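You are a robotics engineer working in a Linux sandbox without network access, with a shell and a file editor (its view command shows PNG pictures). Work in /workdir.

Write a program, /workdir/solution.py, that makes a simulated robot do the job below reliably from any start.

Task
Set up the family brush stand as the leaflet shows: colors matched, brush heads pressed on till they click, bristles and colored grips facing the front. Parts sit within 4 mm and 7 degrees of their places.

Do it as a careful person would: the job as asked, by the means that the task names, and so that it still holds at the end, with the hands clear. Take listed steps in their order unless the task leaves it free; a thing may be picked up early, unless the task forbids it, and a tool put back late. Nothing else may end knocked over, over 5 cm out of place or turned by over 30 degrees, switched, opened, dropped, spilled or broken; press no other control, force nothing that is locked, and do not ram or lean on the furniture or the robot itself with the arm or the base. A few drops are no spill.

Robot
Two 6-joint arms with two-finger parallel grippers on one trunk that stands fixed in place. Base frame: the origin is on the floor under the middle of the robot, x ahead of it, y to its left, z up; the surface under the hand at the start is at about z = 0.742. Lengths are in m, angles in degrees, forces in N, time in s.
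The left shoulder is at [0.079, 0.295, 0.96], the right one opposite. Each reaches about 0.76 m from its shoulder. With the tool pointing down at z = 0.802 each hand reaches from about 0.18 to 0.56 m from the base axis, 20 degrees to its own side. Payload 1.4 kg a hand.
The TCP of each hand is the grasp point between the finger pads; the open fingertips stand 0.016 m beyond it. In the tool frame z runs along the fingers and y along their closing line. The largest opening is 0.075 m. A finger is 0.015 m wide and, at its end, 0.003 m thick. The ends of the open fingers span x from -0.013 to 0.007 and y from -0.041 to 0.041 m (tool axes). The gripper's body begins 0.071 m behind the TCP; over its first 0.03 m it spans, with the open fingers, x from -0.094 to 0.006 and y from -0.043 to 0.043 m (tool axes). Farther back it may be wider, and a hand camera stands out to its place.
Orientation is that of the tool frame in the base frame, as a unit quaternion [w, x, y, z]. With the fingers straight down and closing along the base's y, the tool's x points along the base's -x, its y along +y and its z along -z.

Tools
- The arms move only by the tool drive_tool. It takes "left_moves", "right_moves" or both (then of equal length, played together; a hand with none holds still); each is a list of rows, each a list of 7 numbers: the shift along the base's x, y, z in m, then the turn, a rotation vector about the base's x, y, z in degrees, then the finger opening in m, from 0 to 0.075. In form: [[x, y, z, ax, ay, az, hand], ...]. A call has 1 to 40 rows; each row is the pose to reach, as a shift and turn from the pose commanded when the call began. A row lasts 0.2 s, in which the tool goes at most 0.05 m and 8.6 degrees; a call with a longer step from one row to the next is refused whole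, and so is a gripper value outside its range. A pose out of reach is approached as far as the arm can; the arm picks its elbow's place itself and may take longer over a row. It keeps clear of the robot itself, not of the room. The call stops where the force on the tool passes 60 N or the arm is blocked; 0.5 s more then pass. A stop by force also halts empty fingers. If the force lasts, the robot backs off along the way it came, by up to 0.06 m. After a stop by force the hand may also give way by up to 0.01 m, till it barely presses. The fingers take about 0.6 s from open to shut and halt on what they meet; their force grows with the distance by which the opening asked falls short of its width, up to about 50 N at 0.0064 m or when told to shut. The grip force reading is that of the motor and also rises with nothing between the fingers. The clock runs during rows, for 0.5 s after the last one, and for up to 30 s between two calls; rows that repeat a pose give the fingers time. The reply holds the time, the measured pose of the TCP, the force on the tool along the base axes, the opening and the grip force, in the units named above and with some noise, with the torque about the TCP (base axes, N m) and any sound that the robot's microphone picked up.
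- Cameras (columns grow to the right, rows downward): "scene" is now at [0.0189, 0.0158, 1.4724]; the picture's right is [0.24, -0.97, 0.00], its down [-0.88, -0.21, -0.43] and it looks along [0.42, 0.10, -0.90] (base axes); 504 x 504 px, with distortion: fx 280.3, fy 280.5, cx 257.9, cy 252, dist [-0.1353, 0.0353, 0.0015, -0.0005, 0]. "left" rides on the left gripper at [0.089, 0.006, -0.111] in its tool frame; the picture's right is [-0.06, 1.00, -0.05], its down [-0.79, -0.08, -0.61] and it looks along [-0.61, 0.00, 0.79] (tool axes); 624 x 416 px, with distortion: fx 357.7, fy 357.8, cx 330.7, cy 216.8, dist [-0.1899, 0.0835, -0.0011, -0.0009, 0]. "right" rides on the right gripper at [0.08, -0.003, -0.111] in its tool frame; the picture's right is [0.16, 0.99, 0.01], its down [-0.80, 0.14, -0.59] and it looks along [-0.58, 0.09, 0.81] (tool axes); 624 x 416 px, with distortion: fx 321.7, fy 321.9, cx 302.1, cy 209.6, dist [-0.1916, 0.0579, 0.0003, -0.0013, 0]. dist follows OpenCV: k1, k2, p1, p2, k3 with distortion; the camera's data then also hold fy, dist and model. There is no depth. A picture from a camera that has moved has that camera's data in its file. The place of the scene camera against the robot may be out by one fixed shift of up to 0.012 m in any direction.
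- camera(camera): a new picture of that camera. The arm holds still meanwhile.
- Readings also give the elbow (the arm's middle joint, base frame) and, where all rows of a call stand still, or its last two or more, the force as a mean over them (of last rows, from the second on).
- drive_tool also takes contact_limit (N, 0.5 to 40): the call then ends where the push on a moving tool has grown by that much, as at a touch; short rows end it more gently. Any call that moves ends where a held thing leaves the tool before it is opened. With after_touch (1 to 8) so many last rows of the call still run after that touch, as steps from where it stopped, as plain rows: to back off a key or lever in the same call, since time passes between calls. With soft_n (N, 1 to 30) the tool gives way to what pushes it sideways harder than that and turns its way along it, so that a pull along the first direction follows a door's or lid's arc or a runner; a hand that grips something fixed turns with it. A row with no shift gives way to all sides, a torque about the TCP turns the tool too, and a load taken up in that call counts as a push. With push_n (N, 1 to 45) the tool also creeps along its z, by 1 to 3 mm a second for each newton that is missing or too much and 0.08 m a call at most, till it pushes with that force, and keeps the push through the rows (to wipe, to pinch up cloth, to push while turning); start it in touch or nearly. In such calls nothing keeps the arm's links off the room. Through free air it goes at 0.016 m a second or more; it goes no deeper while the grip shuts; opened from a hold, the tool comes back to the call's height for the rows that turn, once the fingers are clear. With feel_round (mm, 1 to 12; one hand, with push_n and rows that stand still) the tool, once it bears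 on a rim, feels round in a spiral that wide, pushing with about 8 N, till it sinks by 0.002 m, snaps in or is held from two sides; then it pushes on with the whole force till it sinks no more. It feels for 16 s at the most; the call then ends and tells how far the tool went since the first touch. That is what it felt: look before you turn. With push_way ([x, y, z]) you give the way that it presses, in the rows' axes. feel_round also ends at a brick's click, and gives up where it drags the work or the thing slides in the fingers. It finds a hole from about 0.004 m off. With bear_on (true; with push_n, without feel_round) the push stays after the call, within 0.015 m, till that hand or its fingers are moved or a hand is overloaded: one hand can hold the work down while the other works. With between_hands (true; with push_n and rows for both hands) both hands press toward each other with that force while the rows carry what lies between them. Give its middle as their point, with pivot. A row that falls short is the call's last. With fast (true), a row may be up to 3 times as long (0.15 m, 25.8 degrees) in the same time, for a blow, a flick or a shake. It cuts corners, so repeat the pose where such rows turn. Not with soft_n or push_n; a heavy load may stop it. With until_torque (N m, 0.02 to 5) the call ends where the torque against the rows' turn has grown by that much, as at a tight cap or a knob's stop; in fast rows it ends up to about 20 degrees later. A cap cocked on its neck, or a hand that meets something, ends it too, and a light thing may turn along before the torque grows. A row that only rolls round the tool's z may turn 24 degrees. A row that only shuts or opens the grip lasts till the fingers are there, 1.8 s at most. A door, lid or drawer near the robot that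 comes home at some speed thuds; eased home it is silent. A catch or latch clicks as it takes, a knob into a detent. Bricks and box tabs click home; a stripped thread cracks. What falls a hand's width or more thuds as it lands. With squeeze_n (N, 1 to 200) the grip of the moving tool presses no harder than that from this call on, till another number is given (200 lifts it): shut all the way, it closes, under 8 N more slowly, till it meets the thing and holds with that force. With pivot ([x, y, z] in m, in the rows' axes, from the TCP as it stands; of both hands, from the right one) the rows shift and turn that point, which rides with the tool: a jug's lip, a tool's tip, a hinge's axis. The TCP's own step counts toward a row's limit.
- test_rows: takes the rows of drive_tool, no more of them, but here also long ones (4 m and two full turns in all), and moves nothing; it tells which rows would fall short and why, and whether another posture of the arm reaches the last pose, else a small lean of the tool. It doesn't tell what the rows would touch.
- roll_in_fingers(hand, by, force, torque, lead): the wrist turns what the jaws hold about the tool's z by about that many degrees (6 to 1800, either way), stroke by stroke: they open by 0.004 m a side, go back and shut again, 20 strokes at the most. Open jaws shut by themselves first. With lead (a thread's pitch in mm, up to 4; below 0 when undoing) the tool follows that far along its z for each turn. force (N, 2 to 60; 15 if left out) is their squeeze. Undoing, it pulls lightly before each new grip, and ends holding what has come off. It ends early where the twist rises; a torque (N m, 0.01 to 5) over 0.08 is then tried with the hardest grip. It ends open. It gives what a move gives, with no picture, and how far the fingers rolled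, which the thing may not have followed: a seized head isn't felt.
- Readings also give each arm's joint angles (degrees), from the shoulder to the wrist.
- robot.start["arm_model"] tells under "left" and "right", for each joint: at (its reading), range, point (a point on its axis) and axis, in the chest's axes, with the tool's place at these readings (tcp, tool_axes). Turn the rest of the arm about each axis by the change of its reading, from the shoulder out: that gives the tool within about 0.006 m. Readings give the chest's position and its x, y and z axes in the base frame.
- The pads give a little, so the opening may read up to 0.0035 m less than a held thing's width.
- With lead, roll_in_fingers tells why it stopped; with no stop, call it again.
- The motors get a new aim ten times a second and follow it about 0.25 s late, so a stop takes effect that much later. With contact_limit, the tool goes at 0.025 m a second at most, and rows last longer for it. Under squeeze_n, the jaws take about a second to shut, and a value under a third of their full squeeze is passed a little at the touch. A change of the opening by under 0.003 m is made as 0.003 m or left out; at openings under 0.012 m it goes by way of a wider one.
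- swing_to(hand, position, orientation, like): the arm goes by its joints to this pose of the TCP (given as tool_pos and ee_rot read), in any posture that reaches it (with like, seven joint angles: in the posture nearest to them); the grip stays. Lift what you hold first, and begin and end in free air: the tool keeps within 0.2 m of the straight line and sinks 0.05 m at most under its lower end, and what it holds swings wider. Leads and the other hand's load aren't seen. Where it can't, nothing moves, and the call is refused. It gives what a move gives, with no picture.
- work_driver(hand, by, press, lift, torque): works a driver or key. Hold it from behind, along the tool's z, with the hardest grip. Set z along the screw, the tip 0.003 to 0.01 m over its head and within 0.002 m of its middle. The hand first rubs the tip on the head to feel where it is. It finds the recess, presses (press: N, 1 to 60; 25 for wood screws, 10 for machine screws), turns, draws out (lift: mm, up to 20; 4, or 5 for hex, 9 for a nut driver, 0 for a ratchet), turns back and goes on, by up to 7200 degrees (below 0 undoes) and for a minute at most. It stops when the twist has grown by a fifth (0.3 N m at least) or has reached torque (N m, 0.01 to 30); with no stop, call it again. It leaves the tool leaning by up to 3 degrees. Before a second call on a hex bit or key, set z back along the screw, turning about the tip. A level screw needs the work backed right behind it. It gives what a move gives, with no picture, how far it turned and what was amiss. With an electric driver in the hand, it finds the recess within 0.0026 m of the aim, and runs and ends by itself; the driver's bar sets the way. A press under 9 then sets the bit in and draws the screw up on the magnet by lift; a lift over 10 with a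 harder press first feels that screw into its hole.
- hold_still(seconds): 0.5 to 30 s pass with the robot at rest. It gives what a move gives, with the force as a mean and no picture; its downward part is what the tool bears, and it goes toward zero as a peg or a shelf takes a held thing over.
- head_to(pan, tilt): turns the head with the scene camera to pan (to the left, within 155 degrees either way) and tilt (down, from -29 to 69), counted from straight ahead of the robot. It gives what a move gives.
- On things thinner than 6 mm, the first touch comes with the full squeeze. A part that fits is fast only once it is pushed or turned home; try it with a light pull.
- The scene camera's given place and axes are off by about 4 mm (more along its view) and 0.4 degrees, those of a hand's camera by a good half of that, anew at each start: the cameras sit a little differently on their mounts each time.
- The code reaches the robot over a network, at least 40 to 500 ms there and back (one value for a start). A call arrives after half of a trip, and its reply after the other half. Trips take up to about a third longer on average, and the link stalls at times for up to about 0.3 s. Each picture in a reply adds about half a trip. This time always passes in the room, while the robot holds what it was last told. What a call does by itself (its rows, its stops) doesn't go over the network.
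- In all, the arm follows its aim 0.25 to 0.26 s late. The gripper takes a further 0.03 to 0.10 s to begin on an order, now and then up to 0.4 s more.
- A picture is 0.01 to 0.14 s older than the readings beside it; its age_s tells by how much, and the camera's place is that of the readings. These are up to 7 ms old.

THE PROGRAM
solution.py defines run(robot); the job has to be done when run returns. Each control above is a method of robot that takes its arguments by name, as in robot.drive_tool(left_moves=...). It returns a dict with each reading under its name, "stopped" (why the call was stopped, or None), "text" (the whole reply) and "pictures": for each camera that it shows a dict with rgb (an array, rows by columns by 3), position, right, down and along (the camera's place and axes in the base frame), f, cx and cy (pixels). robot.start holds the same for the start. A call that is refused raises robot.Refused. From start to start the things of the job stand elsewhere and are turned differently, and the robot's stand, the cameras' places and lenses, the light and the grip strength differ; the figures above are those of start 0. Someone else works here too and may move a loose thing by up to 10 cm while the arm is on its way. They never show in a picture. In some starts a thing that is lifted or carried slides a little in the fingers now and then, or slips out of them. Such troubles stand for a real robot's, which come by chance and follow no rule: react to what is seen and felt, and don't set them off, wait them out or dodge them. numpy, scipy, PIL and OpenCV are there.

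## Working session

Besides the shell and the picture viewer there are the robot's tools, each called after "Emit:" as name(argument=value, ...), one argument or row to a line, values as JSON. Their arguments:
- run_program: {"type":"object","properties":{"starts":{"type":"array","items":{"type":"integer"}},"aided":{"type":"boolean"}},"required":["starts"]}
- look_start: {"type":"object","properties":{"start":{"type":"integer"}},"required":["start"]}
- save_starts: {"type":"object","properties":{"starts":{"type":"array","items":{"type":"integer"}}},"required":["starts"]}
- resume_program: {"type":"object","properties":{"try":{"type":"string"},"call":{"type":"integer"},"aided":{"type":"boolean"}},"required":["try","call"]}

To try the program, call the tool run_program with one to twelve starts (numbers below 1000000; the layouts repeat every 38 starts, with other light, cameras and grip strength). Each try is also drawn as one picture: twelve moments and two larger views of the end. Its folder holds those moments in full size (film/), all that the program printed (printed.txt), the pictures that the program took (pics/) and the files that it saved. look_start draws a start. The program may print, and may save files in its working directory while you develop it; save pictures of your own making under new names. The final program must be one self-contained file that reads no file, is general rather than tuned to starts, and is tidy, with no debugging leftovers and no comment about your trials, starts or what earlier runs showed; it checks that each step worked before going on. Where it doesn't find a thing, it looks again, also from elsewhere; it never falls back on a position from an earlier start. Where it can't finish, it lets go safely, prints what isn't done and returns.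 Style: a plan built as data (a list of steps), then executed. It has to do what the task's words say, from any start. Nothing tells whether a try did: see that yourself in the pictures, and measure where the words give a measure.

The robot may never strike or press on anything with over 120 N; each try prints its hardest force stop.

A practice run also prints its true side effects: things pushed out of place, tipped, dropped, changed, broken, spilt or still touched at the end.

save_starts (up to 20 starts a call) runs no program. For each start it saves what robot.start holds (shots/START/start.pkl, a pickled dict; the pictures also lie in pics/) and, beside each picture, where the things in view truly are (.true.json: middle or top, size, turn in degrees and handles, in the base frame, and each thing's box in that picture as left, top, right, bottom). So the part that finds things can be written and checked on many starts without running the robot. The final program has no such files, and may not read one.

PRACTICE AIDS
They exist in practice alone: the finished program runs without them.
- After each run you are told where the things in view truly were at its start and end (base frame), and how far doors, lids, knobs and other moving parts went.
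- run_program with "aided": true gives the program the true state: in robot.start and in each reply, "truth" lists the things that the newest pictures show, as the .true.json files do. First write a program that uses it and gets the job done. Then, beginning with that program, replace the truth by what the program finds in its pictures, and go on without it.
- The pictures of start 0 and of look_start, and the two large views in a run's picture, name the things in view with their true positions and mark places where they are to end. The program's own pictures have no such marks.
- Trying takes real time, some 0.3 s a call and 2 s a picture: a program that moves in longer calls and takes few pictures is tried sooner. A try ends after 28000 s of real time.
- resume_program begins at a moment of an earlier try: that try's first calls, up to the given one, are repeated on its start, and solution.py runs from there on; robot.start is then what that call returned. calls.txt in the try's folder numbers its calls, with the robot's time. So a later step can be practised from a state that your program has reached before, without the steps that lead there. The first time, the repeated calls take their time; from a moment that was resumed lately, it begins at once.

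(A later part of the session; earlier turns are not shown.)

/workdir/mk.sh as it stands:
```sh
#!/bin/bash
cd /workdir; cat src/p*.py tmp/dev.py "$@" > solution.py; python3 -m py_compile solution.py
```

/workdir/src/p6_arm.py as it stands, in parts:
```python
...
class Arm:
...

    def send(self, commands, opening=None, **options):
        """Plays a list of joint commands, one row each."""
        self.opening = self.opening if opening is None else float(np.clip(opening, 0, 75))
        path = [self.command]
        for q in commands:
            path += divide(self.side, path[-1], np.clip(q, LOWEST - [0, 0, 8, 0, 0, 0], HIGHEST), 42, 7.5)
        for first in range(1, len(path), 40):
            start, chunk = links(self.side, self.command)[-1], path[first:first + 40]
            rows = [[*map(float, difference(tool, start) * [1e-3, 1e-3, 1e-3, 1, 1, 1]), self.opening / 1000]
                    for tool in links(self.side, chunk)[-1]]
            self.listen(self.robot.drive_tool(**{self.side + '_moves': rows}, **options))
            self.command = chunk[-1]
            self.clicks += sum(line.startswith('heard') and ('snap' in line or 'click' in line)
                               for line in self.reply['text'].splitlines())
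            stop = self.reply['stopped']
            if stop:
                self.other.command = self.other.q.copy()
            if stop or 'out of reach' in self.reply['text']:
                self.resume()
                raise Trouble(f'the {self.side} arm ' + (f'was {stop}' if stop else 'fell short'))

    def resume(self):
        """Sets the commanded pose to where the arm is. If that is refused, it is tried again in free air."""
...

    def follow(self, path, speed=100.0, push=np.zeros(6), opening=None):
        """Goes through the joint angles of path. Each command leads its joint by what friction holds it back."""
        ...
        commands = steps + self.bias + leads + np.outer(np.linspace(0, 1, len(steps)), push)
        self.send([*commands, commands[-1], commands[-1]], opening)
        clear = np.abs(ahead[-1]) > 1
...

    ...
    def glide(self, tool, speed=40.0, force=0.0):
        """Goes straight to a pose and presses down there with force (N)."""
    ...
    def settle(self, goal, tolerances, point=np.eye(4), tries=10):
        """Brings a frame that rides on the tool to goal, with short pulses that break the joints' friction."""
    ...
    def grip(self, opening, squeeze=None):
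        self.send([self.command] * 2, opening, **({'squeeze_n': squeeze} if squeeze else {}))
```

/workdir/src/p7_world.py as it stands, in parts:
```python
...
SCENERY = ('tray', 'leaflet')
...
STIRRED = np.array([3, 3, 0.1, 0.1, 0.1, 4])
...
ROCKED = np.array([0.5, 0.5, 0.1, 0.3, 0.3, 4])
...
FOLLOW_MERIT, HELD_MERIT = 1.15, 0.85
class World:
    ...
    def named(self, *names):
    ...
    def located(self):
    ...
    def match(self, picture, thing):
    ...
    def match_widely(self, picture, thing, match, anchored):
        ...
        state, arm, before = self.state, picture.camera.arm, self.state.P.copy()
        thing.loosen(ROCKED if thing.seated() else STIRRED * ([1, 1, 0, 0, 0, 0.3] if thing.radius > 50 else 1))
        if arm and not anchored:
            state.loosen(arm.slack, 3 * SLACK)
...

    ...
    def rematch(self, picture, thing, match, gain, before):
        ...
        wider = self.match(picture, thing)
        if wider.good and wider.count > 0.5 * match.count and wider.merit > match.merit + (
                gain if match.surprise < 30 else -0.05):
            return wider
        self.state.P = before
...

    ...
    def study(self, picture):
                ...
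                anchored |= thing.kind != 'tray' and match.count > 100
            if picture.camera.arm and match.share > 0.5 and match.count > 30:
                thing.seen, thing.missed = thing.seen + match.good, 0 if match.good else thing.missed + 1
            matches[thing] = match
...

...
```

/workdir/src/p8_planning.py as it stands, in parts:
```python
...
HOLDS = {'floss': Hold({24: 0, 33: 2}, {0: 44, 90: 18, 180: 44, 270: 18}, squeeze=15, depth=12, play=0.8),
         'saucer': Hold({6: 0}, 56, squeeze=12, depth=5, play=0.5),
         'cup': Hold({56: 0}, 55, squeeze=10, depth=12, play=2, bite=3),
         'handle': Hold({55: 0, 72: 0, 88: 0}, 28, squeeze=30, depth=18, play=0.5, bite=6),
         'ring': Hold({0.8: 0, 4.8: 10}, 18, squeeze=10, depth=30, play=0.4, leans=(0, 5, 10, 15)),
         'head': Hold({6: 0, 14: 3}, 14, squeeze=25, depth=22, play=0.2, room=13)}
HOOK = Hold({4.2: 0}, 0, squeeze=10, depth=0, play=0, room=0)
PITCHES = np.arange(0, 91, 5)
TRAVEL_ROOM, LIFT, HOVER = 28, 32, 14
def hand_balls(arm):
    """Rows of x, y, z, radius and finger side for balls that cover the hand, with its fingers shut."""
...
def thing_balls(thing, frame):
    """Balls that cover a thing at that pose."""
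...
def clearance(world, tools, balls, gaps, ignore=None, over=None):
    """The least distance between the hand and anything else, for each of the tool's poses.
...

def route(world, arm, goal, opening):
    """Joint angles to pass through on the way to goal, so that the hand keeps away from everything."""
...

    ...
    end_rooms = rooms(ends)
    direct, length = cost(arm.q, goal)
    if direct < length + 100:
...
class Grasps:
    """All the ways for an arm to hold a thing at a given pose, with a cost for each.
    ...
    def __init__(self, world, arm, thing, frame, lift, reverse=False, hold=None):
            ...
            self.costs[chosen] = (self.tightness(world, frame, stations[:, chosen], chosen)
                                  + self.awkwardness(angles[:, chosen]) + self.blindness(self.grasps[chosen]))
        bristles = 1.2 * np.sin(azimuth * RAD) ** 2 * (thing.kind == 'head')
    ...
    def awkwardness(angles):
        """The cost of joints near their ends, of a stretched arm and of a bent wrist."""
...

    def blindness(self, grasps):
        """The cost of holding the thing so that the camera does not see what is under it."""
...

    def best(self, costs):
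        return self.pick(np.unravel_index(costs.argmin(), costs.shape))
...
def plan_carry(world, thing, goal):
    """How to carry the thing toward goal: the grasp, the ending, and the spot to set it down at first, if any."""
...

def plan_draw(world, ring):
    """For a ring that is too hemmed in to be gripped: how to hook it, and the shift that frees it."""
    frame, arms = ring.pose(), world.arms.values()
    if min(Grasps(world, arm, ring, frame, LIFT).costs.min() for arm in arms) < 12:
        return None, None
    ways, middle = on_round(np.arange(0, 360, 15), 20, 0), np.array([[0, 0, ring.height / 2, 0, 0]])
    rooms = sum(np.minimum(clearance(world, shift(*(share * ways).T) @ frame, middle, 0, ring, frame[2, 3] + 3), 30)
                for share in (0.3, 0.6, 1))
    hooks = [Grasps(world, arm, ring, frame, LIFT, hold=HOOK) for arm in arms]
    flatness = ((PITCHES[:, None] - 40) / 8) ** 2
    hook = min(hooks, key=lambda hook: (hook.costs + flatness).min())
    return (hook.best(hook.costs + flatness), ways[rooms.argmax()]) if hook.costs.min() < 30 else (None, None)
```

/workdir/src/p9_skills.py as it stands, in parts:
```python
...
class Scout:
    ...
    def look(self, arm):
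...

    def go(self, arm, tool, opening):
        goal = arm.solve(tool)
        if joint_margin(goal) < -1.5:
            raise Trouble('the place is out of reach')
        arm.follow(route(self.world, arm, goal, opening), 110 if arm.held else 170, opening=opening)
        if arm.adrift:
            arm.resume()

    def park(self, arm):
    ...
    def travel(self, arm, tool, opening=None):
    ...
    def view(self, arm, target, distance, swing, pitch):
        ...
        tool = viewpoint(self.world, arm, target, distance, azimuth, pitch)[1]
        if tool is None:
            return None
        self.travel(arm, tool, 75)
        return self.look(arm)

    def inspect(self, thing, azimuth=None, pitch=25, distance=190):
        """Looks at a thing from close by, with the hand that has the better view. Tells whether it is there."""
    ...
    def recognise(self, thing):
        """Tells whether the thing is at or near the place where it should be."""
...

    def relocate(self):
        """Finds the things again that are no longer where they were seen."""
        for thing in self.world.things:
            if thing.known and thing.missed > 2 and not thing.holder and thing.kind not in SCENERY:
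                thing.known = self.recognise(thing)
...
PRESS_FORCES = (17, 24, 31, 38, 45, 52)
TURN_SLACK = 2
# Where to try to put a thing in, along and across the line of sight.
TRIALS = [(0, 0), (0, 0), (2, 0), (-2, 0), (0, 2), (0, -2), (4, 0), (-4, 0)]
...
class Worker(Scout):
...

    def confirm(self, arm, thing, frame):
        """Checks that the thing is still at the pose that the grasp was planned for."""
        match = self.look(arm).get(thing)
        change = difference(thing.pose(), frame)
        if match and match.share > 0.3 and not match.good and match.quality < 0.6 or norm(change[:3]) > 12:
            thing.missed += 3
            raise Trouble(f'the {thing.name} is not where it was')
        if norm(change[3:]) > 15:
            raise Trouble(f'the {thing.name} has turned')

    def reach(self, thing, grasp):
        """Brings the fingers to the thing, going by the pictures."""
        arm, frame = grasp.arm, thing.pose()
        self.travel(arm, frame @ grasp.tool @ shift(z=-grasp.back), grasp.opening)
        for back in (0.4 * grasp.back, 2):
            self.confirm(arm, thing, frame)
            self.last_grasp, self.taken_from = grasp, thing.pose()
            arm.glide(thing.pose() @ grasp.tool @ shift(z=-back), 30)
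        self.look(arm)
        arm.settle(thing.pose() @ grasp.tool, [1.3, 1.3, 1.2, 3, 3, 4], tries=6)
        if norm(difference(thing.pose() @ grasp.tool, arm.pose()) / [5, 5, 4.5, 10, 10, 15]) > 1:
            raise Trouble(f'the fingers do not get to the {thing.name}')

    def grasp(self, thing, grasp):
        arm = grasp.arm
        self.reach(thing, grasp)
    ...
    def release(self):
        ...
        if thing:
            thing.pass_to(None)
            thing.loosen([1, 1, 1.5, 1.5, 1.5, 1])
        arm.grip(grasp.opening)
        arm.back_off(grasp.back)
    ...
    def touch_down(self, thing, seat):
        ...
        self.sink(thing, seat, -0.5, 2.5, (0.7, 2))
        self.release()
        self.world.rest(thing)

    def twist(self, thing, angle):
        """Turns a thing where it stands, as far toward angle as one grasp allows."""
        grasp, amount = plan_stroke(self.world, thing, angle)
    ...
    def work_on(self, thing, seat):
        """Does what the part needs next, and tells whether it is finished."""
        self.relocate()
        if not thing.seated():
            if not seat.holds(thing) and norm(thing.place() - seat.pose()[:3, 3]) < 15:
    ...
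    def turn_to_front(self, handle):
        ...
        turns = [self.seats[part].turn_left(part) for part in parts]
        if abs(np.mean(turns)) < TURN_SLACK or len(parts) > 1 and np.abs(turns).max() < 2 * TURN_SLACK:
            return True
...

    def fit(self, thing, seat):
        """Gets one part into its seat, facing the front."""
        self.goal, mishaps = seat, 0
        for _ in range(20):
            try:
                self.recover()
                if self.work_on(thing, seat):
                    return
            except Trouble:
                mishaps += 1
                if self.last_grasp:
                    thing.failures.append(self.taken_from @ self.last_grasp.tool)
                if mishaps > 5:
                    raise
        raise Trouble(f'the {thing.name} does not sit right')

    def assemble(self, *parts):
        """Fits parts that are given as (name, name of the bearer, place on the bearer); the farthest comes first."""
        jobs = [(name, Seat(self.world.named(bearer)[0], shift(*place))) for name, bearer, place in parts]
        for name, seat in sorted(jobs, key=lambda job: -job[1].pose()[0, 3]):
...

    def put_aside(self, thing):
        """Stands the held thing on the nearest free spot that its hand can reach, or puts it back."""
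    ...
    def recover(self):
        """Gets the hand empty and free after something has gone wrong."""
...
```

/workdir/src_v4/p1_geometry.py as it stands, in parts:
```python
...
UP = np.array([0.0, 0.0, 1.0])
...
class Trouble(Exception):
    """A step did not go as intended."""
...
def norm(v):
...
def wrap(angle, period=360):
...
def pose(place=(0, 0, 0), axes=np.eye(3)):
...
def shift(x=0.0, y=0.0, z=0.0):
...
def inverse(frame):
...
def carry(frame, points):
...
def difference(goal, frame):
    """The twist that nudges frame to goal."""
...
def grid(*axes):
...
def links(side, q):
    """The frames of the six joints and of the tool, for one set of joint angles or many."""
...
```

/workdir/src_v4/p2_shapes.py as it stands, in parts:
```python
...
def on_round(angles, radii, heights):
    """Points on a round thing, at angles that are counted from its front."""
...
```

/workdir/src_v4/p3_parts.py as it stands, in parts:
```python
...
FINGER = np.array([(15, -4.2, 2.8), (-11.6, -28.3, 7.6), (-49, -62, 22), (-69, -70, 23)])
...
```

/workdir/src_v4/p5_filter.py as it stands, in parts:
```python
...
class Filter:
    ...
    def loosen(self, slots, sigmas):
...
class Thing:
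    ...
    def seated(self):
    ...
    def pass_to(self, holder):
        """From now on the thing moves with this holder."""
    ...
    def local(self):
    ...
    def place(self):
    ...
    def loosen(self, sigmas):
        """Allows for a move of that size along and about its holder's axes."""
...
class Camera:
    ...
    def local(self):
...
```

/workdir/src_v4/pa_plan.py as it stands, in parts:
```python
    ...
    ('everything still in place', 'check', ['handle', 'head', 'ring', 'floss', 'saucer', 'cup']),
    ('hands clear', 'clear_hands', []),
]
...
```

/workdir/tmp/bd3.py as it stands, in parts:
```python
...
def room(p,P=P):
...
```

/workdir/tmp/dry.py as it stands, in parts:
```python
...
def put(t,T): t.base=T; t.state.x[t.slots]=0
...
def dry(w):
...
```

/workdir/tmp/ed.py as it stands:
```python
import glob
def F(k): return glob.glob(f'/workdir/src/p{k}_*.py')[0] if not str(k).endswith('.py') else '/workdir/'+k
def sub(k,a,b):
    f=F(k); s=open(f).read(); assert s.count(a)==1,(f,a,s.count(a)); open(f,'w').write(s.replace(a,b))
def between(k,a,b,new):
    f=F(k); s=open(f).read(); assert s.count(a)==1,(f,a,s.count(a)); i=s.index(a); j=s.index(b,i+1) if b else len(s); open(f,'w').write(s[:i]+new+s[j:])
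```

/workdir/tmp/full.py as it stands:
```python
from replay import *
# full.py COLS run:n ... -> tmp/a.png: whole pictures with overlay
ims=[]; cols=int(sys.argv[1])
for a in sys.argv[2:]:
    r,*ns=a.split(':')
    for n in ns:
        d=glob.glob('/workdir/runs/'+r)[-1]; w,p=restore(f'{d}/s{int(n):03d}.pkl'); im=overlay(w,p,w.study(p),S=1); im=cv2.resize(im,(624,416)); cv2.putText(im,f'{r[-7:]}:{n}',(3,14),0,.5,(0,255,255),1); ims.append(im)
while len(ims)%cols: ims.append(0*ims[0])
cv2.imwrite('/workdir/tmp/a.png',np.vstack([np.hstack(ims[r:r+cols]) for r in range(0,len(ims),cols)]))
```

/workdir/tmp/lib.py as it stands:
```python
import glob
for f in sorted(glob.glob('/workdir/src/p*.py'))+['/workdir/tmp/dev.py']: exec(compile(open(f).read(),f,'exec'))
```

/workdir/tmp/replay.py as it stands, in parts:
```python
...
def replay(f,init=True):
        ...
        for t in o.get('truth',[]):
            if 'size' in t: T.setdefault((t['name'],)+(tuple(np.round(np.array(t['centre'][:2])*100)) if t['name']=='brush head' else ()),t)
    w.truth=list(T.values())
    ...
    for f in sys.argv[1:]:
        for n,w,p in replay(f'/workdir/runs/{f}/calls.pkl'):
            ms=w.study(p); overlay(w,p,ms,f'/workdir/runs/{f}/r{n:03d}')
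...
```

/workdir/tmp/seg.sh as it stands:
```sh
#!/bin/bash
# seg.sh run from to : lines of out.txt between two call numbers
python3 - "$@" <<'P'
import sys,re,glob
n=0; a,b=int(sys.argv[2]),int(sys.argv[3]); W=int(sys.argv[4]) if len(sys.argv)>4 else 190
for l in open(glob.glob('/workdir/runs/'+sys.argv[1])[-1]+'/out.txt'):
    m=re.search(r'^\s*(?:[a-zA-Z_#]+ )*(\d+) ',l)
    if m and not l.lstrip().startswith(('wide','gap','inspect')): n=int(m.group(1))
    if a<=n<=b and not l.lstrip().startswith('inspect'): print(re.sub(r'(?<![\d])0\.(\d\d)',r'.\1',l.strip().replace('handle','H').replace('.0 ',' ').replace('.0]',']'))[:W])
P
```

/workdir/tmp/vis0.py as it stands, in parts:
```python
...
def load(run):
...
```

View /workdir/tmp/a.png

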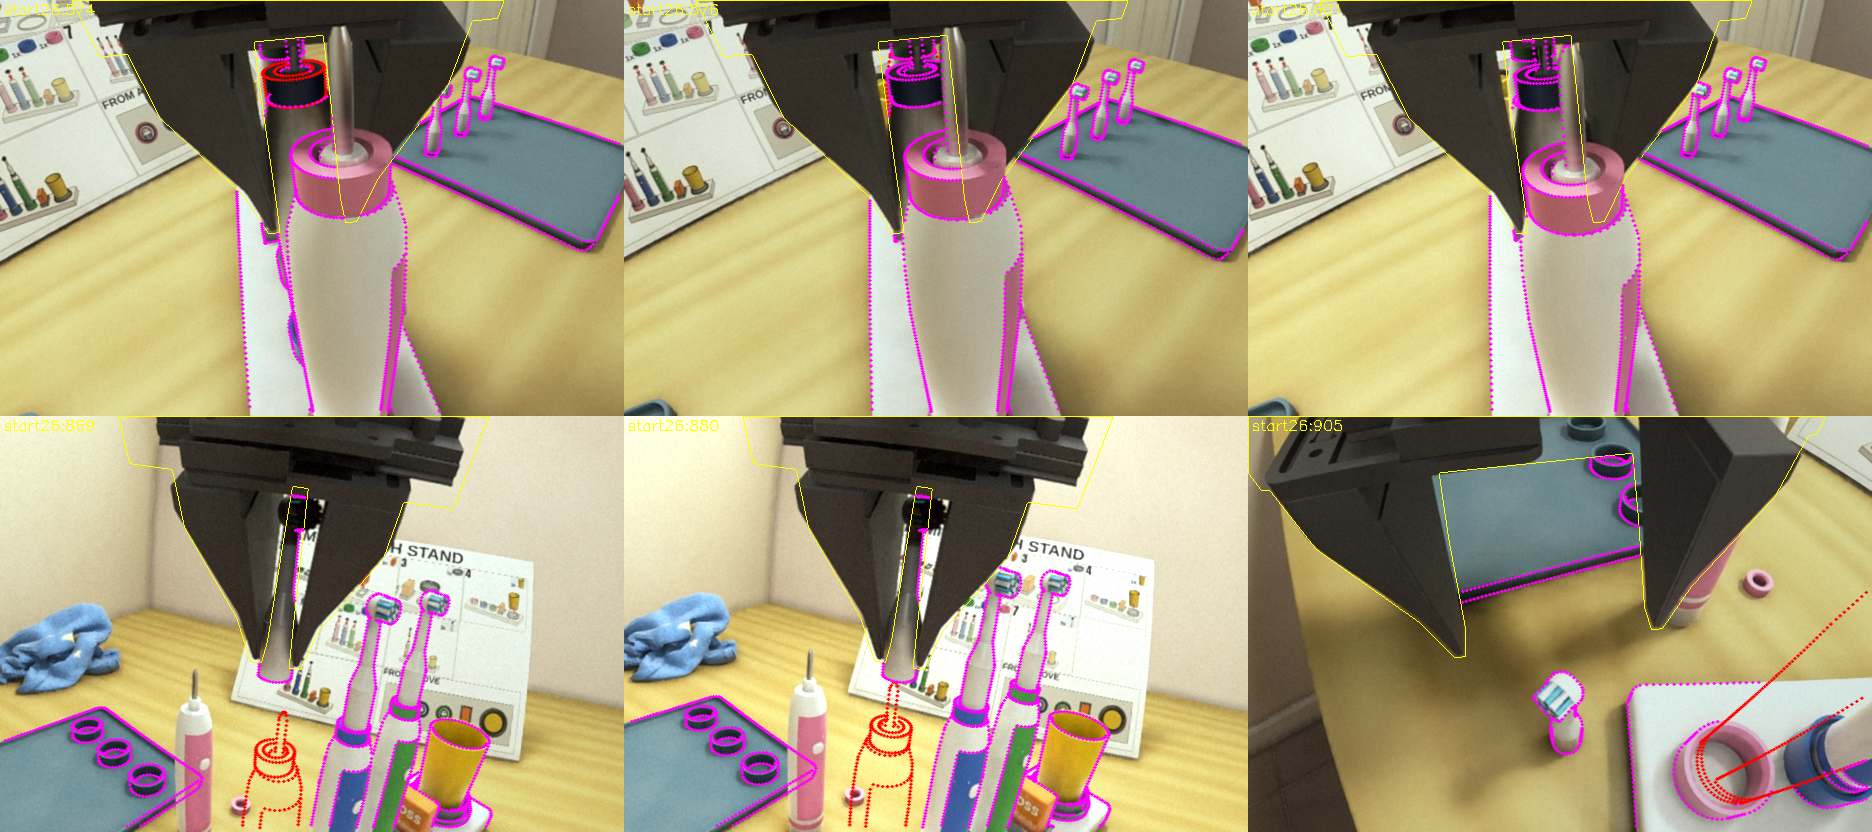

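```bash
cd /workdir/tmp && cat > e.py <<'E'
from ed import *
sub('8','''                                  + self.awkwardness(angles[:, chosen]) + self.blindness(self.grasps[chosen]))''',
'''                                  + self.awkwardness(angles[:, chosen]) + self.blindness(world, frame, tools[chosen]))''')
between('8','    def blindness(','    def best(','''    def blindness(self, world, frame, tools):
        """The cost of holding the thing so that the camera does not see it, or what is under it."""
        camera = self.arm.camera
        below = carry(inverse(tools @ camera.local()) @ frame, [-HOLDS[self.thing.kind].depth * UP])[:, 0]
        sight = np.linspace([*camera.local()[:3, 3], 0, 0], [0, 0, FINGER[0, 0], 0, 0], 10)[2:-2]
        hidden = 1 - clearance(world, tools, sight, 0, self.thing, frame[2, 3] + 20) / 10
        return 5 * np.clip((-below[:, 1] / below[:, 2] - camera.scope) / 0.2, 0, 1) + 6 * np.clip(hidden, 0, 1)

''')
sub('7','''        if wider.good and wider.count > 0.5 * match.count and wider.merit > match.merit + (
                gain if match.surprise < 30 else -0.05):
''','''        needed = max(match.merit + (gain if match.surprise < 30 else -0.05), FOLLOW_MERIT)
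        if wider.good and wider.count > max(0.5 * match.count, 25) and wider.merit > needed:
''')
sub('7','''            if picture.camera.arm and match.share > 0.5 and match.count > 30:
''','''            clear = match.good or match.quality < 0.5 or not thing.seated()
            if clear and picture.camera.arm and match.share > 0.5 and match.count > 30:
''')
between('9','    def relocate(self):','        for thing in self.world.things:\n            if not thing.known and thing.kind not in SCENERY','''    def verify(self, thing):
        """Looks whether a thing and what bears it are still there. What is not, counts as lost."""
        if thing.seated():
            self.verify(thing.holder)
        if thing.located() and not self.recognise(thing):
            thing.pass_to(None)
            thing.known = False

    def relocate(self):
        """Finds the things again that are no longer where they were seen."""
        for thing in self.world.things:
            if thing.located() and thing.missed > 2 and thing.kind not in SCENERY:
                self.verify(thing)
''')
sub('9','''        self.relocate()
        if not thing.seated():''','''        if not thing.seated():''')
between('9','    def fit(self','    def assemble(','''    def fit(self, thing, seat):
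        """Gets one part into its seat, facing the front. Parts that have left their seats are put back first."""
        part, mishaps = thing, 0
        for _ in range(30):
            try:
                self.recover()
                self.relocate()
                part, self.goal = next((job for job in self.seats.items() if not job[0].seated()), (thing, seat))
                if self.work_on(part, self.goal) and part is thing:
                    return
            except Trouble:
                mishaps += 1
                if self.last_grasp:
                    part.failures.append(self.taken_from @ self.last_grasp.tool)
                if mishaps > 8:
                    raise
        raise Trouble(f'the {part.name} does not sit right')

''')
sub('9','''                thing.pass_to(None)
                thing.known = False
            self.fit(thing''','''                thing.missed += 3
            self.fit(thing''')
sub('9','''        if abs(np.mean(turns)) < TURN_SLACK or len(parts) > 1 and np.abs(turns).max() < 2 * TURN_SLACK:''',
'''        if abs(np.mean(turns)) < TURN_SLACK / 2 or np.abs(turns).max() < TURN_SLACK:''')
sub('9','TURN_SLACK = 2\n','TURN_SLACK = 3.5\n')
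sub('9','''        if tool is None:
            return None
        self.travel(arm, tool, 75)
        return self.look(arm)
''','''        if tool is not None:
            with suppress(Trouble):
                self.travel(arm, tool, 75)
                return self.look(arm)
        return None
''')
E
python3 e.py; cat > hy.py <<'E'
from replay import *
import re
for d in sorted(glob.glob('/workdir/runs/'+sys.argv[1])):
    L=pickle.load(open(d+'/calls.pkl','rb')); out=[]; got={}
    for n,(name,kw,o) in enumerate(L):
        T=[t for t in o.get('truth',[]) if 'size' in t]
        for t in T:
            if 'stand' in t['name']: sy=t['yaw']
        for h in T:
            if h['name']=='brush head':
                for g in T:
                    if g['name'].endswith('toothbrush handle') and norm(np.subtract(g['centre'],h['centre'])[:2])<.012 and h['centre'][2]-g['centre'][2]<.101:
                        got.setdefault(g['name'][:4],[]).append((round(wrap(g['yaw']-sy)),round(wrap(h['yaw']-sy))))
    print(d[-12:],{k:(v[0],v[-1]) for k,v in got.items()})
E
python3 hy.py '031*'; python3 hy.py '02[789]*'
```

```text
s/031_start1 {'gree': ((1, 3), (1, 3)), 'blue': ((1, 1), (1, 1)), 'pink': ((1, 1), (1, 1))}
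/031_start13 {'pink': ((-1, 0), (-1, 0)), 'blue': ((0, 0), (0, 0)), 'gree': ((-1, -1), (-1, -1))}
/031_start26 {}
/031_start37 {'pink': ((0, 1), (0, 1)), 'blue': ((0, 25), (0, 26)), 'gree': ((-2, 1), (-2, 1))}
s/031_start4 {'pink': ((0, -1), (0, -1)), 'blue': ((1, 0), (1, 0)), 'gree': ((-1, 0), (-1, 0))}
s/031_start6 {'gree': ((2, 0), (2, 0)), 'blue': ((0, 0), (0, 0)), 'pink': ((0, 0), (0, 0))}
s/027_start4 {}
s/028_start4 {'pink': ((1, -1), (1, -1))}
s/029_start4 {'pink': ((0, 0), (0, 0))}
```

```bash
cd /workdir && for d in runs/031_*; do echo $d; awk '/^ grasp [0-9]+ head/{g=$2;k=0;n++} /^   gap|TROUBLE/{g=""} g&&/^    [0-9]+ /{k++} g&&/wide head/{print "  ",g,k,$0} END{print n" grasps"}' $d/out.txt | cut -c1-110; done; tmp/seg.sh '031_*37' 664 684 150; tmp/seg.sh '031_*37' 462 520 170
```

```text
runs/031_start1
4 grasps
runs/031_start13
5 grasps
runs/031_start26
8 grasps
runs/031_start37
   669 1     wide head 1.27,1->1.56 [0.5 0.2 -1.3 0.2 -5.0 0.1]
5 grasps
runs/031_start4
8 grasps
runs/031_start6
3 grasps
665 r head(111,.95,1.46,1) [-4.9 -2.4 3.8 -3.4]
667 r head(138,.89,1.56,2) [-4.2 -2.4 2.8 -0.7]
669 r head(136,.92,1.64,3) [-3.8 -2.4 2.2 -0.8]
grasp 669 head right pitch 45 z 21 q [-12 27.8 141.3 -33.9 83.3 -4.5] doubt 0.9
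671 r head(146,.61,1.05,24) [-4.5 -3 2.4 -16.8]
wide head 1.27,1->1.56 [0.5 0.2 -1.3 0.2 -5 0.1]
673 r head(161,.73,.76,6) [-4.3 -3 2.1 -16.8]
675 r head(178,.75,.65,2) [-4.2 -3.1 1.9 -16.7]
678 r head(88,.88,.80,4) [-4 -2.3 1.4 -24.7]
gap 13 in hand [-1.5 1 0.3 0.8 -0.9 -0.2]
680 r head(91,.87,.71,1) [-4.7 -2.3 1.6 -24.8]
insert 680 head ending 0,0
682 r blueH(65,.78,1.31,1) head(89,.89,.78,0) [0.7 -1.6 1.2 -25.1] [1.5 -1.3 1.2 0.5] est[-1.2 3.3 37.3 0.4 -0.2 -0.1] true[-0.6 3.4 37 24] tilt 0,0
684 r blueH(87,.77,1.05,0) head(88,.91,.76,0) [0.7 -2.1 1.5 -25.8] [1.6 -1.4 1.1 0.5] est[-1.4 1.6 26.6 -0 -0.1 0.1] true[-0.6 2.5 26 25] tilt 1,0
464 r blueH(135,.90,1.11,1) bluering(78,.67,.90,2) [0 1.9 1.5 0] [0.8 2.3 1.5 1.2] est[-0.9 -0.5 -0.1 -0.8 1.3 0.2] true[0 0 0 13] tilt 0,0
DONE 464 852s blue ring est[-0.1 -0 -0 0 0.1 45.2] true[0 0 0 58] tilt 0,0
hook 464 green ring right 40
466 r greenring(82,.95,1.45,1) [-2.1 1.5 1.5 0]
468 r greenring(92,.98,1.44,1) [-2 1.4 1.6 0]
470 r greenring(60,.98,1.47,1) [-2 1.3 1.6 0]
480 r greenring(101,.92,1.61,2) [-5.9 -0.2 1.2 0]
482 r greenring!(60,.23,-.00,0) head!(121,.07,-.08,0) head!(81,.04,-.04,0) head!(94,.19,.13,10) [-0.9 -29.2 1.2 0]
grasp 482 green ring right pitch 35 z 16 q [-13.3 42.8 104.7 -2.5 95.9 11.3] doubt 8.5
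484 r greenring!(39,.18,-.01,2) head!(156,.08,.01,1) head!(161,.10,-.00,7) [-0.9 -29.2 1.2 0]
TROUBLE 484 the green ring is not where it was ['work_on', 'advance', 'grasp', 'grasp', 'reach', 'reach', 'confirm']
wide head -.03,1->2.06 [-17 2.5 9.5 -0.5 -0.5 -0]
wide head 1.44,17->1.71 [-10.3 -2.1 -3.7 0.6 3.9 -0.8]
486 r greenring!(45,.09,.02,1) head!(134,.13,.03,0) [-11.9 -38.2 1.2 0]
488 r greenring!(67,.12,.01,2) head!(109,.17,.09,1) [-11.9 -38.2 1.2 0]
wide green ring .30,29->2.57 [38.1 6.9 8.2 -0.1 0.2 -0.4]
490 r greenring(73,.96,1.61,29) head!(126,.13,.16,4) [-7.3 1.4 5.1 0]
hook 490 green ring right 0
492 r greenring(43,.77,1.14,6) head!(122,.08,-.01,2) [-1.2 2.8 1.3 0]
494 r greenring(45,.69,1.11,1) head!(165,.01,-.01,0) [-1.3 2.6 1.2 0]
wide green ring 1.29,1->1.80 [0.3 0.4 -2.8 -0.2 -1.3 1.1]
496 r greenring(41,.66,1.15,1) head!(171,.08,.03,2) [-1.5 2.8 1.3 0]
TROUBLE 502 the fingers do not get to the green ring ['work_on', 'advance', 'draw_out', 'reach', 'reach']
wide head .40,3->2.62 [-1.8 0.5 -0.2 0.4 4.4 -5.7]
506 r greenring(36,.81,1.25,15) head!(155,.15,.01,2) [-2.4 1.3 1.4 0]
508 r head!(114,.20,.07,2) [-11.8 -41.5 1.8 29.1]
510 r head!(91,.24,.25,3) [-11.7 -41.4 1.8 29.1]
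512 r head!(95,.25,.24,11) [-11.8 -41.4 1.8 29.1]
514 r  [-11.7 -41.4 1.8 29.1]
found 514 head 1.85 [511.1 -244.1 740.9] [4.9 5 -4.9 44.6]
516 r head(56,.77,.95,4) [2.1 3.8 -1.8 44.3]
518 r head(86,.67,1.07,11) [0.1 1.5 0.3 44.9]
grasp 518 green ring right pitch 40 z 16 q [-8 41.7 110.1 -11.8 97.1 10.7] doubt 7.6
520 r greenring(48,1.00,1.45,0) [-1.9 0.2 1.3 0]
```

```bash
cd /workdir/tmp && python3 calls.py '031_*37' 464 506 'green ring' 'head tray' | cut -c1-150; python3 calls.py '031_*26' 293 337 'green ring' 'head tray' | grep -v "dri [34] " | cut -c1-150;  python3 full.py 3 031_start37:470:480:482 031_start26:299:315:335
```

```text
464 cam head tray[ 452 -350  738] y-90 t0 
465 dri 32 [-9.3 -427.8 -166.9] p[516.1 -450.0 788.1] F[-1  0  0] g0.0 
466 cam green ring[ 544 -436  742] y79 t0 head tray[ 452 -350  738] y-90 t0 
467 dri 7 [23.7 4.2 -7.8] p[531.5 -441.7 774.8] F[-2  1  2] g0.0 
468 cam green ring[ 544 -436  742] y79 t0 head tray[ 452 -350  738] y-90 t0 
469 dri 7 [4.6 6.1 -12.7] p[538.9 -438.0 763.5] F[-2  1  1] g0.0 
470 cam green ring[ 544 -436  742] y79 t0 head tray[ 452 -350  738] y-90 t0 
471 dri 4 [-2.4 -0.9 4.4] p[538.1 -435.6 762.1] F[1 0 1] g0.0 
472 dri 3 [-0.5 -2.0 0.1] p[537.7 -438.3 761.6] F[-1  0  0] g0.0 
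473 dri 4 [0.2 0.1 0.0] p[537.2 -439.1 761.9] F[0 0 1] g0.0 
474 dri 3 [-0.1 0.8 0.3] p[537.8 -437.4 762.0] F[0 1 0] g0.0 
475 dri 3 [0.0 -0.7 -0.5] p[537.6 -438.4 761.7] F[-1  1  0] g0.0 
476 dri 11 [-5.4 24.7 3.7] p[535.9 -421.4 761.6] F[ 2 -2 -1] g0.0 
477 dri 1 [3.8 -7.0 -3.8] p[535.7 -421.9 761.3] F[0 0 0] g0.0 
478 dri 2 [0.0 0.0 0.0] p[535.7 -422.2 761.4] F[0 0 1] g0.0 
479 dri 10 [-26.8 -7.9 28.6] p[515.0 -429.4 783.8] F[ 2 -1 -1] g0.0 
480 cam green ring[ 536 -420  742] y86 t0 head tray[ 456 -349  738] y-89 t0 
481 dri 8 [-19.8 -26.2 34.1] p[492.7 -451.8 829.5] F[-2  1 -1] g75.1 
482 cam green ring[ 531 -391  742] y90 t0 head tray[ 445 -323  738] y-84 t0 
483 dri 11 [15.3 46.8 -24.8] p[503.4 -409.4 791.8] F[1 0 0] g36.0 
484 cam green ring[ 531 -391  742] y90 t0 head tray[ 445 -323  738] y-84 t0 
485 dri 5 [-36.4 -2.8 6.1] p[468.2 -410.0 798.5] F[2 0 0] g74.5 
486 cam green ring[ 542 -382  742] y94 t0 head tray[ 453 -320  738] y-80 t0 
487 dri 11 [-3.7 -32.8 30.9] p[463.6 -448.0 840.5] F[-3  0  0] g74.5 
488 cam green ring[ 542 -382  742] y94 t0 head tray[ 453 -320  738] y-80 t0 
489 dri 5 [11.1 19.0 -17.1] p[473.6 -429.5 812.5] F[ 2 -1 -1] g74.5 
490 cam green ring[ 542 -382  742] y94 t0 head tray[ 453 -320  738] y-80 t0 
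491 dri 13 [60.9 43.3 -34.9] p[539.8 -384.5 792.2] F[-3  0  1] g26.7 
492 cam green ring[ 542 -382  742] y94 t0 head tray[ 453 -320  738] y-80 t0 
493 dri 7 [2.7 2.9 -26.5] p[546.5 -385.0 773.6] F[1 0 1] g0.0 
494 cam green ring[ 542 -382  742] y94 t0 head tray[ 453 -320  738] y-80 t0 
495 dri 6 [-0.6 -1.2 -11.5] p[545.0 -384.6 765.0] F[ 1 -1  5] g0.0 
496 cam green ring[ 542 -382  742] y94 t0 head tray[ 453 -320  738] y-80 t0 
497 dri 4 [4.6 -0.5 12.6] p[545.7 -384.4 765.7] F[ 4 -1  4] g0.0 
498 dri 4 [0.1 0.1 0.3] p[545.7 -384.3 765.5] F[0 0 5] g0.0 
499 dri 4 [-0.1 -0.1 0.0] p[546.5 -382.9 765.5] F[ 2 -2  3] g0.0 
500 dri 4 [-0.1 -0.6 0.1] p[546.2 -383.0 765.3] F[-2  0  4] g0.0 
501 dri 4 [-0.1 -0.4 0.0] p[546.3 -383.2 765.3] F[-1 -1  4] g0.0 
502 dri 4 [0.1 0.1 0.1] p[546.1 -383.2 765.3] F[-2  1  3] g0.0 
503 dri 1 [1.7 -0.2 4.0] p[546.2 -383.2 765.5] F[-2  0  3] g0.0 
504 dri 2 [0.0 0.0 0.0] p[546.2 -383.2 765.5] F[-1  0  3] g0.0 
505 dri 10 [2.6 -1.1 39.1] p[541.9 -382.1 783.4] F[ 1  0 -1] g0.0 
506 cam green ring[ 543 -380  742] y94 t0 head tray[ 453 -320  738] y-80 t0 
293 cam green ring[ 347 -371  741] y153 t0 head tray[ 417 -261  741] y-89 t0 
294 dri 20 [-23.5 -425.7 -96.2] p[319.4 -379.9 801.9] F[ 1  0 -1] g12.0 
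295 cam green ring[ 347 -371  741] y153 t0 head tray[ 417 -261  741] y-89 t0 
296 dri 7 [20.3 -3.6 -17.1] p[334.1 -381.9 787.2] F[0 0 0] g0.1 
297 cam green ring[ 347 -371  741] y153 t0 head tray[ 417 -261  741] y-89 t0 
298 dri 6 [4.2 5.4 -13.3] p[344.8 -379.3 779.9] F[-2  1  5] g0.2 
299 cam green ring[ 356 -373  741] y152 t0 head tray[ 417 -261  741] y-89 t0 
306 dri 1 [8.9 2.7 5.4] p[358.1 -378.9 781.3] F[0 0 0] g0.1 
307 dri 2 [0.0 0.0 0.0] p[358.2 -378.6 781.3] F[ 0  0 -1] g0.1 
308 dri 10 [-26.3 2.9 25.9] p[339.9 -378.7 808.5] F[ 1  0 -2] g0.1 
309 cam green ring[ 369 -374  741] y152 t0 head tray[ 417 -261  741] y-89 t0 
310 dri 21 [38.0 20.0 -10.3] p[370.9 -355.1 798.3] F[-2  0  1] g34.1 
311 cam green ring[ 369 -374  741] y152 t0 head tray[ 417 -261  741] y-89 t0 
312 dri 9 [-7.1 -10.5 -28.1] p[372.2 -365.2 776.5] F[0 0 2] g34.1 
313 cam green ring[ 369 -374  741] y152 t0 head tray[ 417 -261  741] y-89 t0 
314 dri 7 [-1.4 -7.4 -13.8] p[373.7 -369.4 772.1] F[-2  4 15] g33.8 
315 cam green ring[ 369 -374  741] y152 t0 head tray[ 417 -261  741] y-89 t0 
322 dri 1 [6.1 6.5 11.0] p[375.2 -369.1 773.6] F[-2  1  8] g34.0 
323 dri 2 [0.0 0.0 0.0] p[375.3 -368.9 773.7] F[-2  0  7] g34.0 
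324 dri 10 [6.2 20.6 47.9] p[375.0 -348.5 809.8] F[-1 -1 -2] g34.1 
325 cam green ring[ 369 -374  741] y152 t0 head tray[ 418 -262  741] y-89 t0 
326 dri 6 [-12.4 -30.4 -21.4] p[368.6 -379.9 800.2] F[-3  0  0] g34.1 
327 cam green ring[ 369 -374  741] y152 t0 head tray[ 418 -262  741] y-89 t0 
328 dri 7 [-6.6 -1.9 -28.7] p[370.2 -382.2 776.4] F[0 0 0] g34.1 
329 cam green ring[ 369 -374  741] y152 t0 head tray[ 418 -262  741] y-89 t0 
330 dri 6 [10.9 -5.8 -9.7] p[370.7 -384.9 762.5] F[-2  1  1] g34.1 
331 cam green ring[ 369 -374  741] y152 t0 head tray[ 418 -262  741] y-89 t0 
334 dri 2 [0.0 0.0 0.0] p[369.3 -384.8 762.8] F[-1  0  0] g17.8 
335 cam green ring[ 369 -374  741] y152 t0 head tray[ 418 -262  741] y-89 t0 
336 dri 9 [6.8 -0.6 40.9] p[368.4 -383.0 793.9] F[-1  0  0] g17.8 
337 cam green ring[ 367 -373  770] y152 t0 head tray[ 418 -262  741] y-89 t0 
```

View /workdir/tmp/a.png

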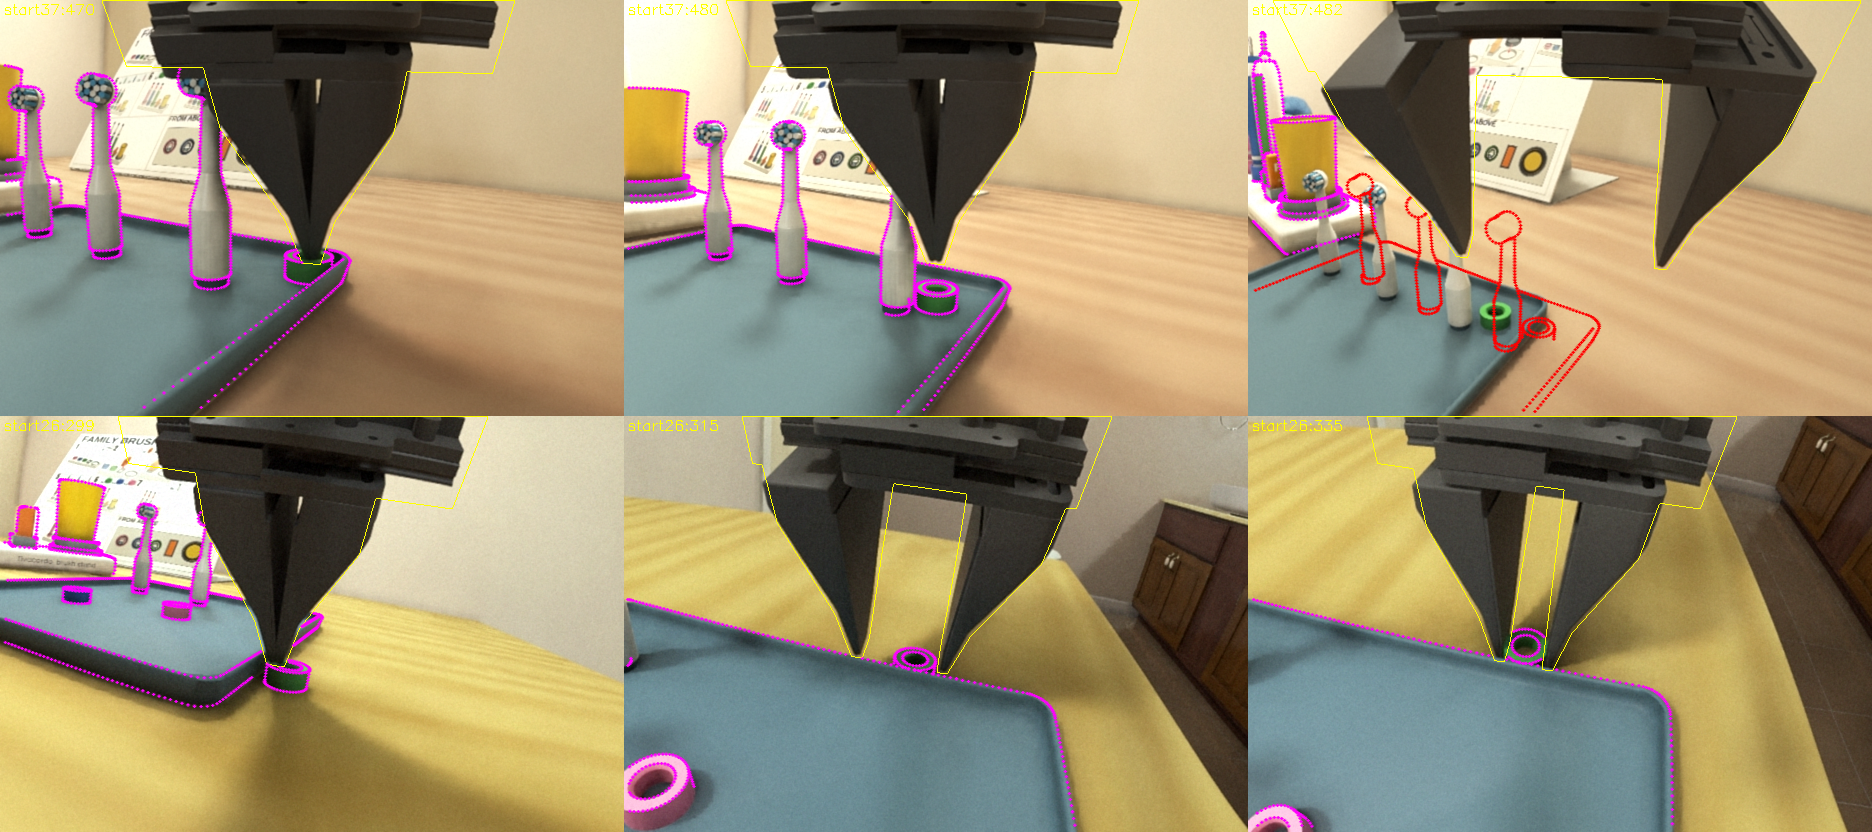

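```bash
cd /workdir/tmp && grep -n -A8 "^def carry" ../src/p1_geometry.py && cat > e.py <<'E'
from ed import *
between('8','def route(','    direct, length','''def route(world, arm, goal):
    """Joint angles to pass through on the way to goal, so that the hand keeps away from everything."""
    balls = np.vstack([hand_balls(arm)] + ([thing_balls(arm.held, arm.held.local())] if arm.held else []))
    ends = links(arm.side, [arm.q, goal])[-1]
    end_rooms = clearance(world, ends, balls, arm.gap)

    def cost(a, b):
        length = norm(np.subtract(b, a) * [9, 9, 6, 4, 3, 2])
        tools = links(arm.side, np.linspace(a, b, int(length / 18) + 3))[-1]
        from_ends = norm(tools[:, None, :3, 3] - ends[:, :3, 3])
        wanted = np.minimum((end_rooms - 2 + 0.2 * from_ends).min(1), TRAVEL_ROOM)
        return length + 40 + 20 * max((wanted - clearance(world, tools, balls, arm.gap)).max(), 0) ** 2, length

''')
sub('9','''        arm.follow(route(self.world, arm, goal, opening), 110 if arm.held else 170, opening=opening)
        if arm.adrift:
            arm.resume()
''','''        gaps = np.linspace(arm.gap, opening, 5)[:, None]
        room_here, room_there = clearance(self.world, np.array([arm.pose(), tool]), hand_balls(arm), gaps).min(0)
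        if opening != arm.opening and room_here > min(room_there, 15):
            arm.grip(opening)
        arm.follow(route(self.world, arm, goal), 110 if arm.held else 170)
        if opening != arm.opening:
            arm.grip(opening)
        if arm.adrift:
            arm.resume()
''')
sub('9','''    def go(self, arm, tool, opening):
''','''    def go(self, arm, tool, opening):
        """Takes a hand to a pose. Its fingers change their gap at the end of the way that has room for it."""
''')
sub('6','push=np.zeros(6), opening=None):','push=np.zeros(6)):')
sub('6','commands[-1], commands[-1]], opening)','commands[-1], commands[-1]])')
sub('6','''    def send(self, commands, opening=None, **options):''','''    def send(self, commands, **options):''')
sub('6','''        self.opening = self.opening if opening is None else float(np.clip(opening, 0, 75))
''','')
sub('6','''        self.send([self.command] * 2, opening, **(''','''        self.opening = float(opening)
        self.send([self.command] * 2, **(''')
between('8','def plan_draw(',None,'''def plan_draw(world, ring):
    """For a ring that is too hemmed in to be gripped: how to hook it, and the shift that frees it."""
    def difficulty(frame):
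        return min(Grasps(world, arm, ring, frame, LIFT).costs.min() for arm in world.arms.values())

    start = ring.pose()
    best = (min(difficulty(start), 100) - 8, None, None)
    if best[0] < 4:
        return best[1:]
    flatness = ((PITCHES[:, None] - 40) / 5) ** 2
    hooks = min((Grasps(world, arm, ring, start, LIFT, hold=HOOK) for arm in world.arms.values()),
                key=lambda hooks: (hooks.costs + flatness).min())
    hook, middle = hooks.best(hooks.costs + flatness), np.array([[0, 0, ring.height / 2, ring.radius, 0]])
    for way in on_round(*grid(np.arange(0, 360, 15), [14, 28], [0])) if (hooks.costs + flatness).min() < 30 else ():
        frames = shift(*np.linspace(0, way, 6).T) @ start
        rooms = [clearance(world, frames @ offset, balls, 0, ring, start[2, 3] + 3)
                 for offset, balls in ((np.eye(4), middle), (hook.tool, hand_balls(hook.arm)))]
        if all(room.min() > min(room[0] - 0.3, 4) for room in rooms):
            best = min(best, (difficulty(frames[-1]) + norm(way) / 30, hook, way), key=lambda option: option[0])
    return best[1:]
''')
sub('9','''            self.release()
            self.inspect(ring)
''','''            self.release()
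            if not self.inspect(ring):
                ring.missed += 3
                raise Trouble(f'the {ring.name} has not followed the fingers')
''')
sub('9','''            self.verify(thing.holder)
''','''            self.verify(thing.holder)
        for tray in self.world.named('tray'):
            if tray.known and norm(tray.place() - thing.place()) < tray.radius + 20:
                tray.loosen([10, 10, 0, 0, 0, 3])
''')
between('9','    def confirm(','    def grasp(','''    def confirm(self, arm, thing, frame):
        """Checks that the thing is still at the pose that the grasp was planned for."""
        doubt = thing.doubt()
        match = self.look(arm).get(thing)
        change = difference(thing.pose(), frame)
        if match and match.share > 0.3 and not match.good and match.quality < 0.6 or norm(change[:3]) > 12:
            thing.missed += 3
            raise Trouble(f'the {thing.name} is not where it was')
        if norm(change[3:]) > 15 or thing.doubt() > doubt + 5:
            raise Trouble(f'the {thing.name} may have turned')

    def reach(self, thing, grasp):
        """Brings the fingers to the thing, going by the pictures."""
        arm, frame = grasp.arm, thing.pose()
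        self.travel(arm, frame @ grasp.tool @ shift(z=-grasp.back), grasp.opening)
        for back in (0.4 * grasp.back, 2):
            self.confirm(arm, thing, frame)
            self.last_grasp, self.taken_from = grasp, thing.pose()
            arm.glide(thing.pose() @ grasp.tool @ shift(z=-back), 30)
        self.look(arm)
        arm.settle(thing.pose() @ grasp.tool, [1.3, 1.3, 1.2, 3, 3, 4], tries=6)
        if norm(difference(thing.pose() @ grasp.tool, arm.pose()) / [5, 5, 4.5, 10, 10, 15]) > 1:
            raise Trouble(f'the fingers do not get to the {thing.name}')

''')
sub('7','''        thing.loosen(ROCKED if thing.seated() else STIRRED * ([1, 1, 0, 0, 0, 0.3] if thing.radius > 50 else 1))
''','''        scale = [1, 1, 0, 0, 0, 0.3] if thing.radius > 50 else [1, 1, 1, 1, 1, 4 if thing.kind == 'head' else 1]
        thing.loosen(ROCKED if thing.seated() else STIRRED * scale)
''')
sub('9','''    def put_aside(''','''    def count_clicks(self):
        if sum(arm.clicks for arm in self.arms) < len(self.world.named('head')):
            raise Trouble('a head has gone down without a click')

    def put_aside(''')
sub('a','''    ('hands clear',''','''    ('each head has clicked', 'count_clicks', []),
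    ('hands clear',''')
E
python3 e.py && cat dry.py | head -50
```

```text
78:def carry(frame, points):
79-    return np.asarray(points) @ np.swapaxes(frame[..., :3, :3], -1, -2) + (
80-        frame[:3, 3] if frame.ndim == 2 else frame[..., None, :3, 3])
81-
82-
83-def nudge(frame, twist):
84-    """Shifts a frame by twist[:3] and turns it about its own origin by twist[3:]."""
85-    return pose(frame[:3, 3] + twist[:3], rotation(twist[3:]) @ frame[:3, :3])
86-
from replay import *
from truth import truth
def build(i):
    w=World(Fake([(0,0,START)])); from_truth(w,truth(i))
    for tr in w.named('tray'):
        if w.named('handle','head'): w.furnish(tr,min(w.named('handle','head'),key=lambda t:norm(t.place()-tr.place())).kind)
    return w
def blind(g,t):
    b=carry(inverse(g.tool@g.arm.camera.local()),[0,0,-3]); return 'B'*int(-b[1]/b[2]>g.arm.camera.scope+.04)
def put(t,T): t.base=T; t.state.x[t.slots]=0
def job(w,t,seat):
    out=''
    for _ in range(8):
        if seat.holds(t):
            a=seat.turn_left(t)
            if t.kind!='handle' or abs(a)<2: return out
            g,am=plan_stroke(w,t,a); put(t,t.pose()@turn(2,am)); out+='t'; continue
        g,e,s=plan_carry(w,t,seat.pose())
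        if t.kind=='head' and s is None and abs(yaw(e))>1:
            g,am=plan_stroke(w,t,-yaw(e)); put(t,t.pose()@turn(2,am)); out+='t'; continue
        room=min(clearance(w,T@g.tool,hand_balls(g.arm),g.opening,t,T[2,3]+5.5) for T in (t.pose(),(seat.pose() if s is None else s)@e))
        put(t,(seat.pose() if s is None else s)@e); out+=g.arm.side[0].upper()+str(round(np.arccos(-g.tool[2,2])/RAD))+(f'({room:.0f})' if room<4 else '')+blind(g,t)
        if s is None or upright(s): put(t,pose(t.place())@turn(2,yaw(t.pose())))
    return out+'LOOP'
def dry(w):
    out=[]; done=set()
    for _,action,parts in PLAN:
        if action!='assemble': continue
        jobs=[(n,Seat(w.named(b)[0],shift(*p))) for n,b,p in parts if w.named(b)]
        for n,seat in sorted(jobs,key=lambda j:-j[1].pose()[0,3]):
            sp=[t for t in w.named(n) if t not in done]
            if not sp: out.append('-'); continue
            t=min(sp,key=lambda t:norm(t.place()-seat.pose()[:3,3])); done.add(t)
            try: out.append(job(w,t,seat))
            except Trouble as e: out.append('FAIL:'+t.name); put(t,seat.pose())
    return out
if __name__=='__main__':
  for i in map(int,sys.argv[1:]):
    t0=time.time(); print(i,*dry(build(i)),f'{time.time()-t0:.0f}s',flush=True)
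```

```bash
cd /workdir && python3 - <<'E'
s=open('tmp/dry.py').read()
s=s.replace("        g,e,s=plan_carry(w,t,seat.pose())","""        if t.kind=='ring':
            h,way=plan_draw(w,t)
            if h: put(t,pose(way)@t.pose()); out+=f'h{norm(way):.0f}'
        g,e,s=plan_carry(w,t,seat.pose())""")
open('tmp/dry.py','w').write(s)
E
./mk.sh && cd tmp && (python3 dry.py 37 26 12 14 > d1.txt 2>&1 & python3 dry.py 32 31 15 4 > d2.txt 2>&1; wait; cat d1.txt d2.txt)
```

```text
37 L30R25 R30 L55 L55tt L60ttt L60t R45 R45 FAIL:green ring tR50 tR45 R40 56s
26 L30L25 R25 R55 L55 L30 L30 h28R30 R30 R25 L50 R35 R35 45s
12 L15 L35 L25 L60 L55 L35 h28L45 L45 L35 tL50 R25L45 R50 115s
14 L15L25 L40 L35 L20 L0 L35 R45 h28L35 L45 L45 R10L25 R45 82s
32 L25 R25 L25 L30 L60 L35 R10L30 h28L40 L40 L45 R15L35 R50 76s
31 L10 L25 L20 L30 L30 L15 L25 R20 R0 L25(4) R30 R15 25s
15 L10 R25 L20 - L25 L30 R0L25 L25 L40 tL45 46s
4 L15 R35 L20 L60ttt L55tt L35t R50(4) R50 R50 R5L55 R15L45 R25L40 129s
```

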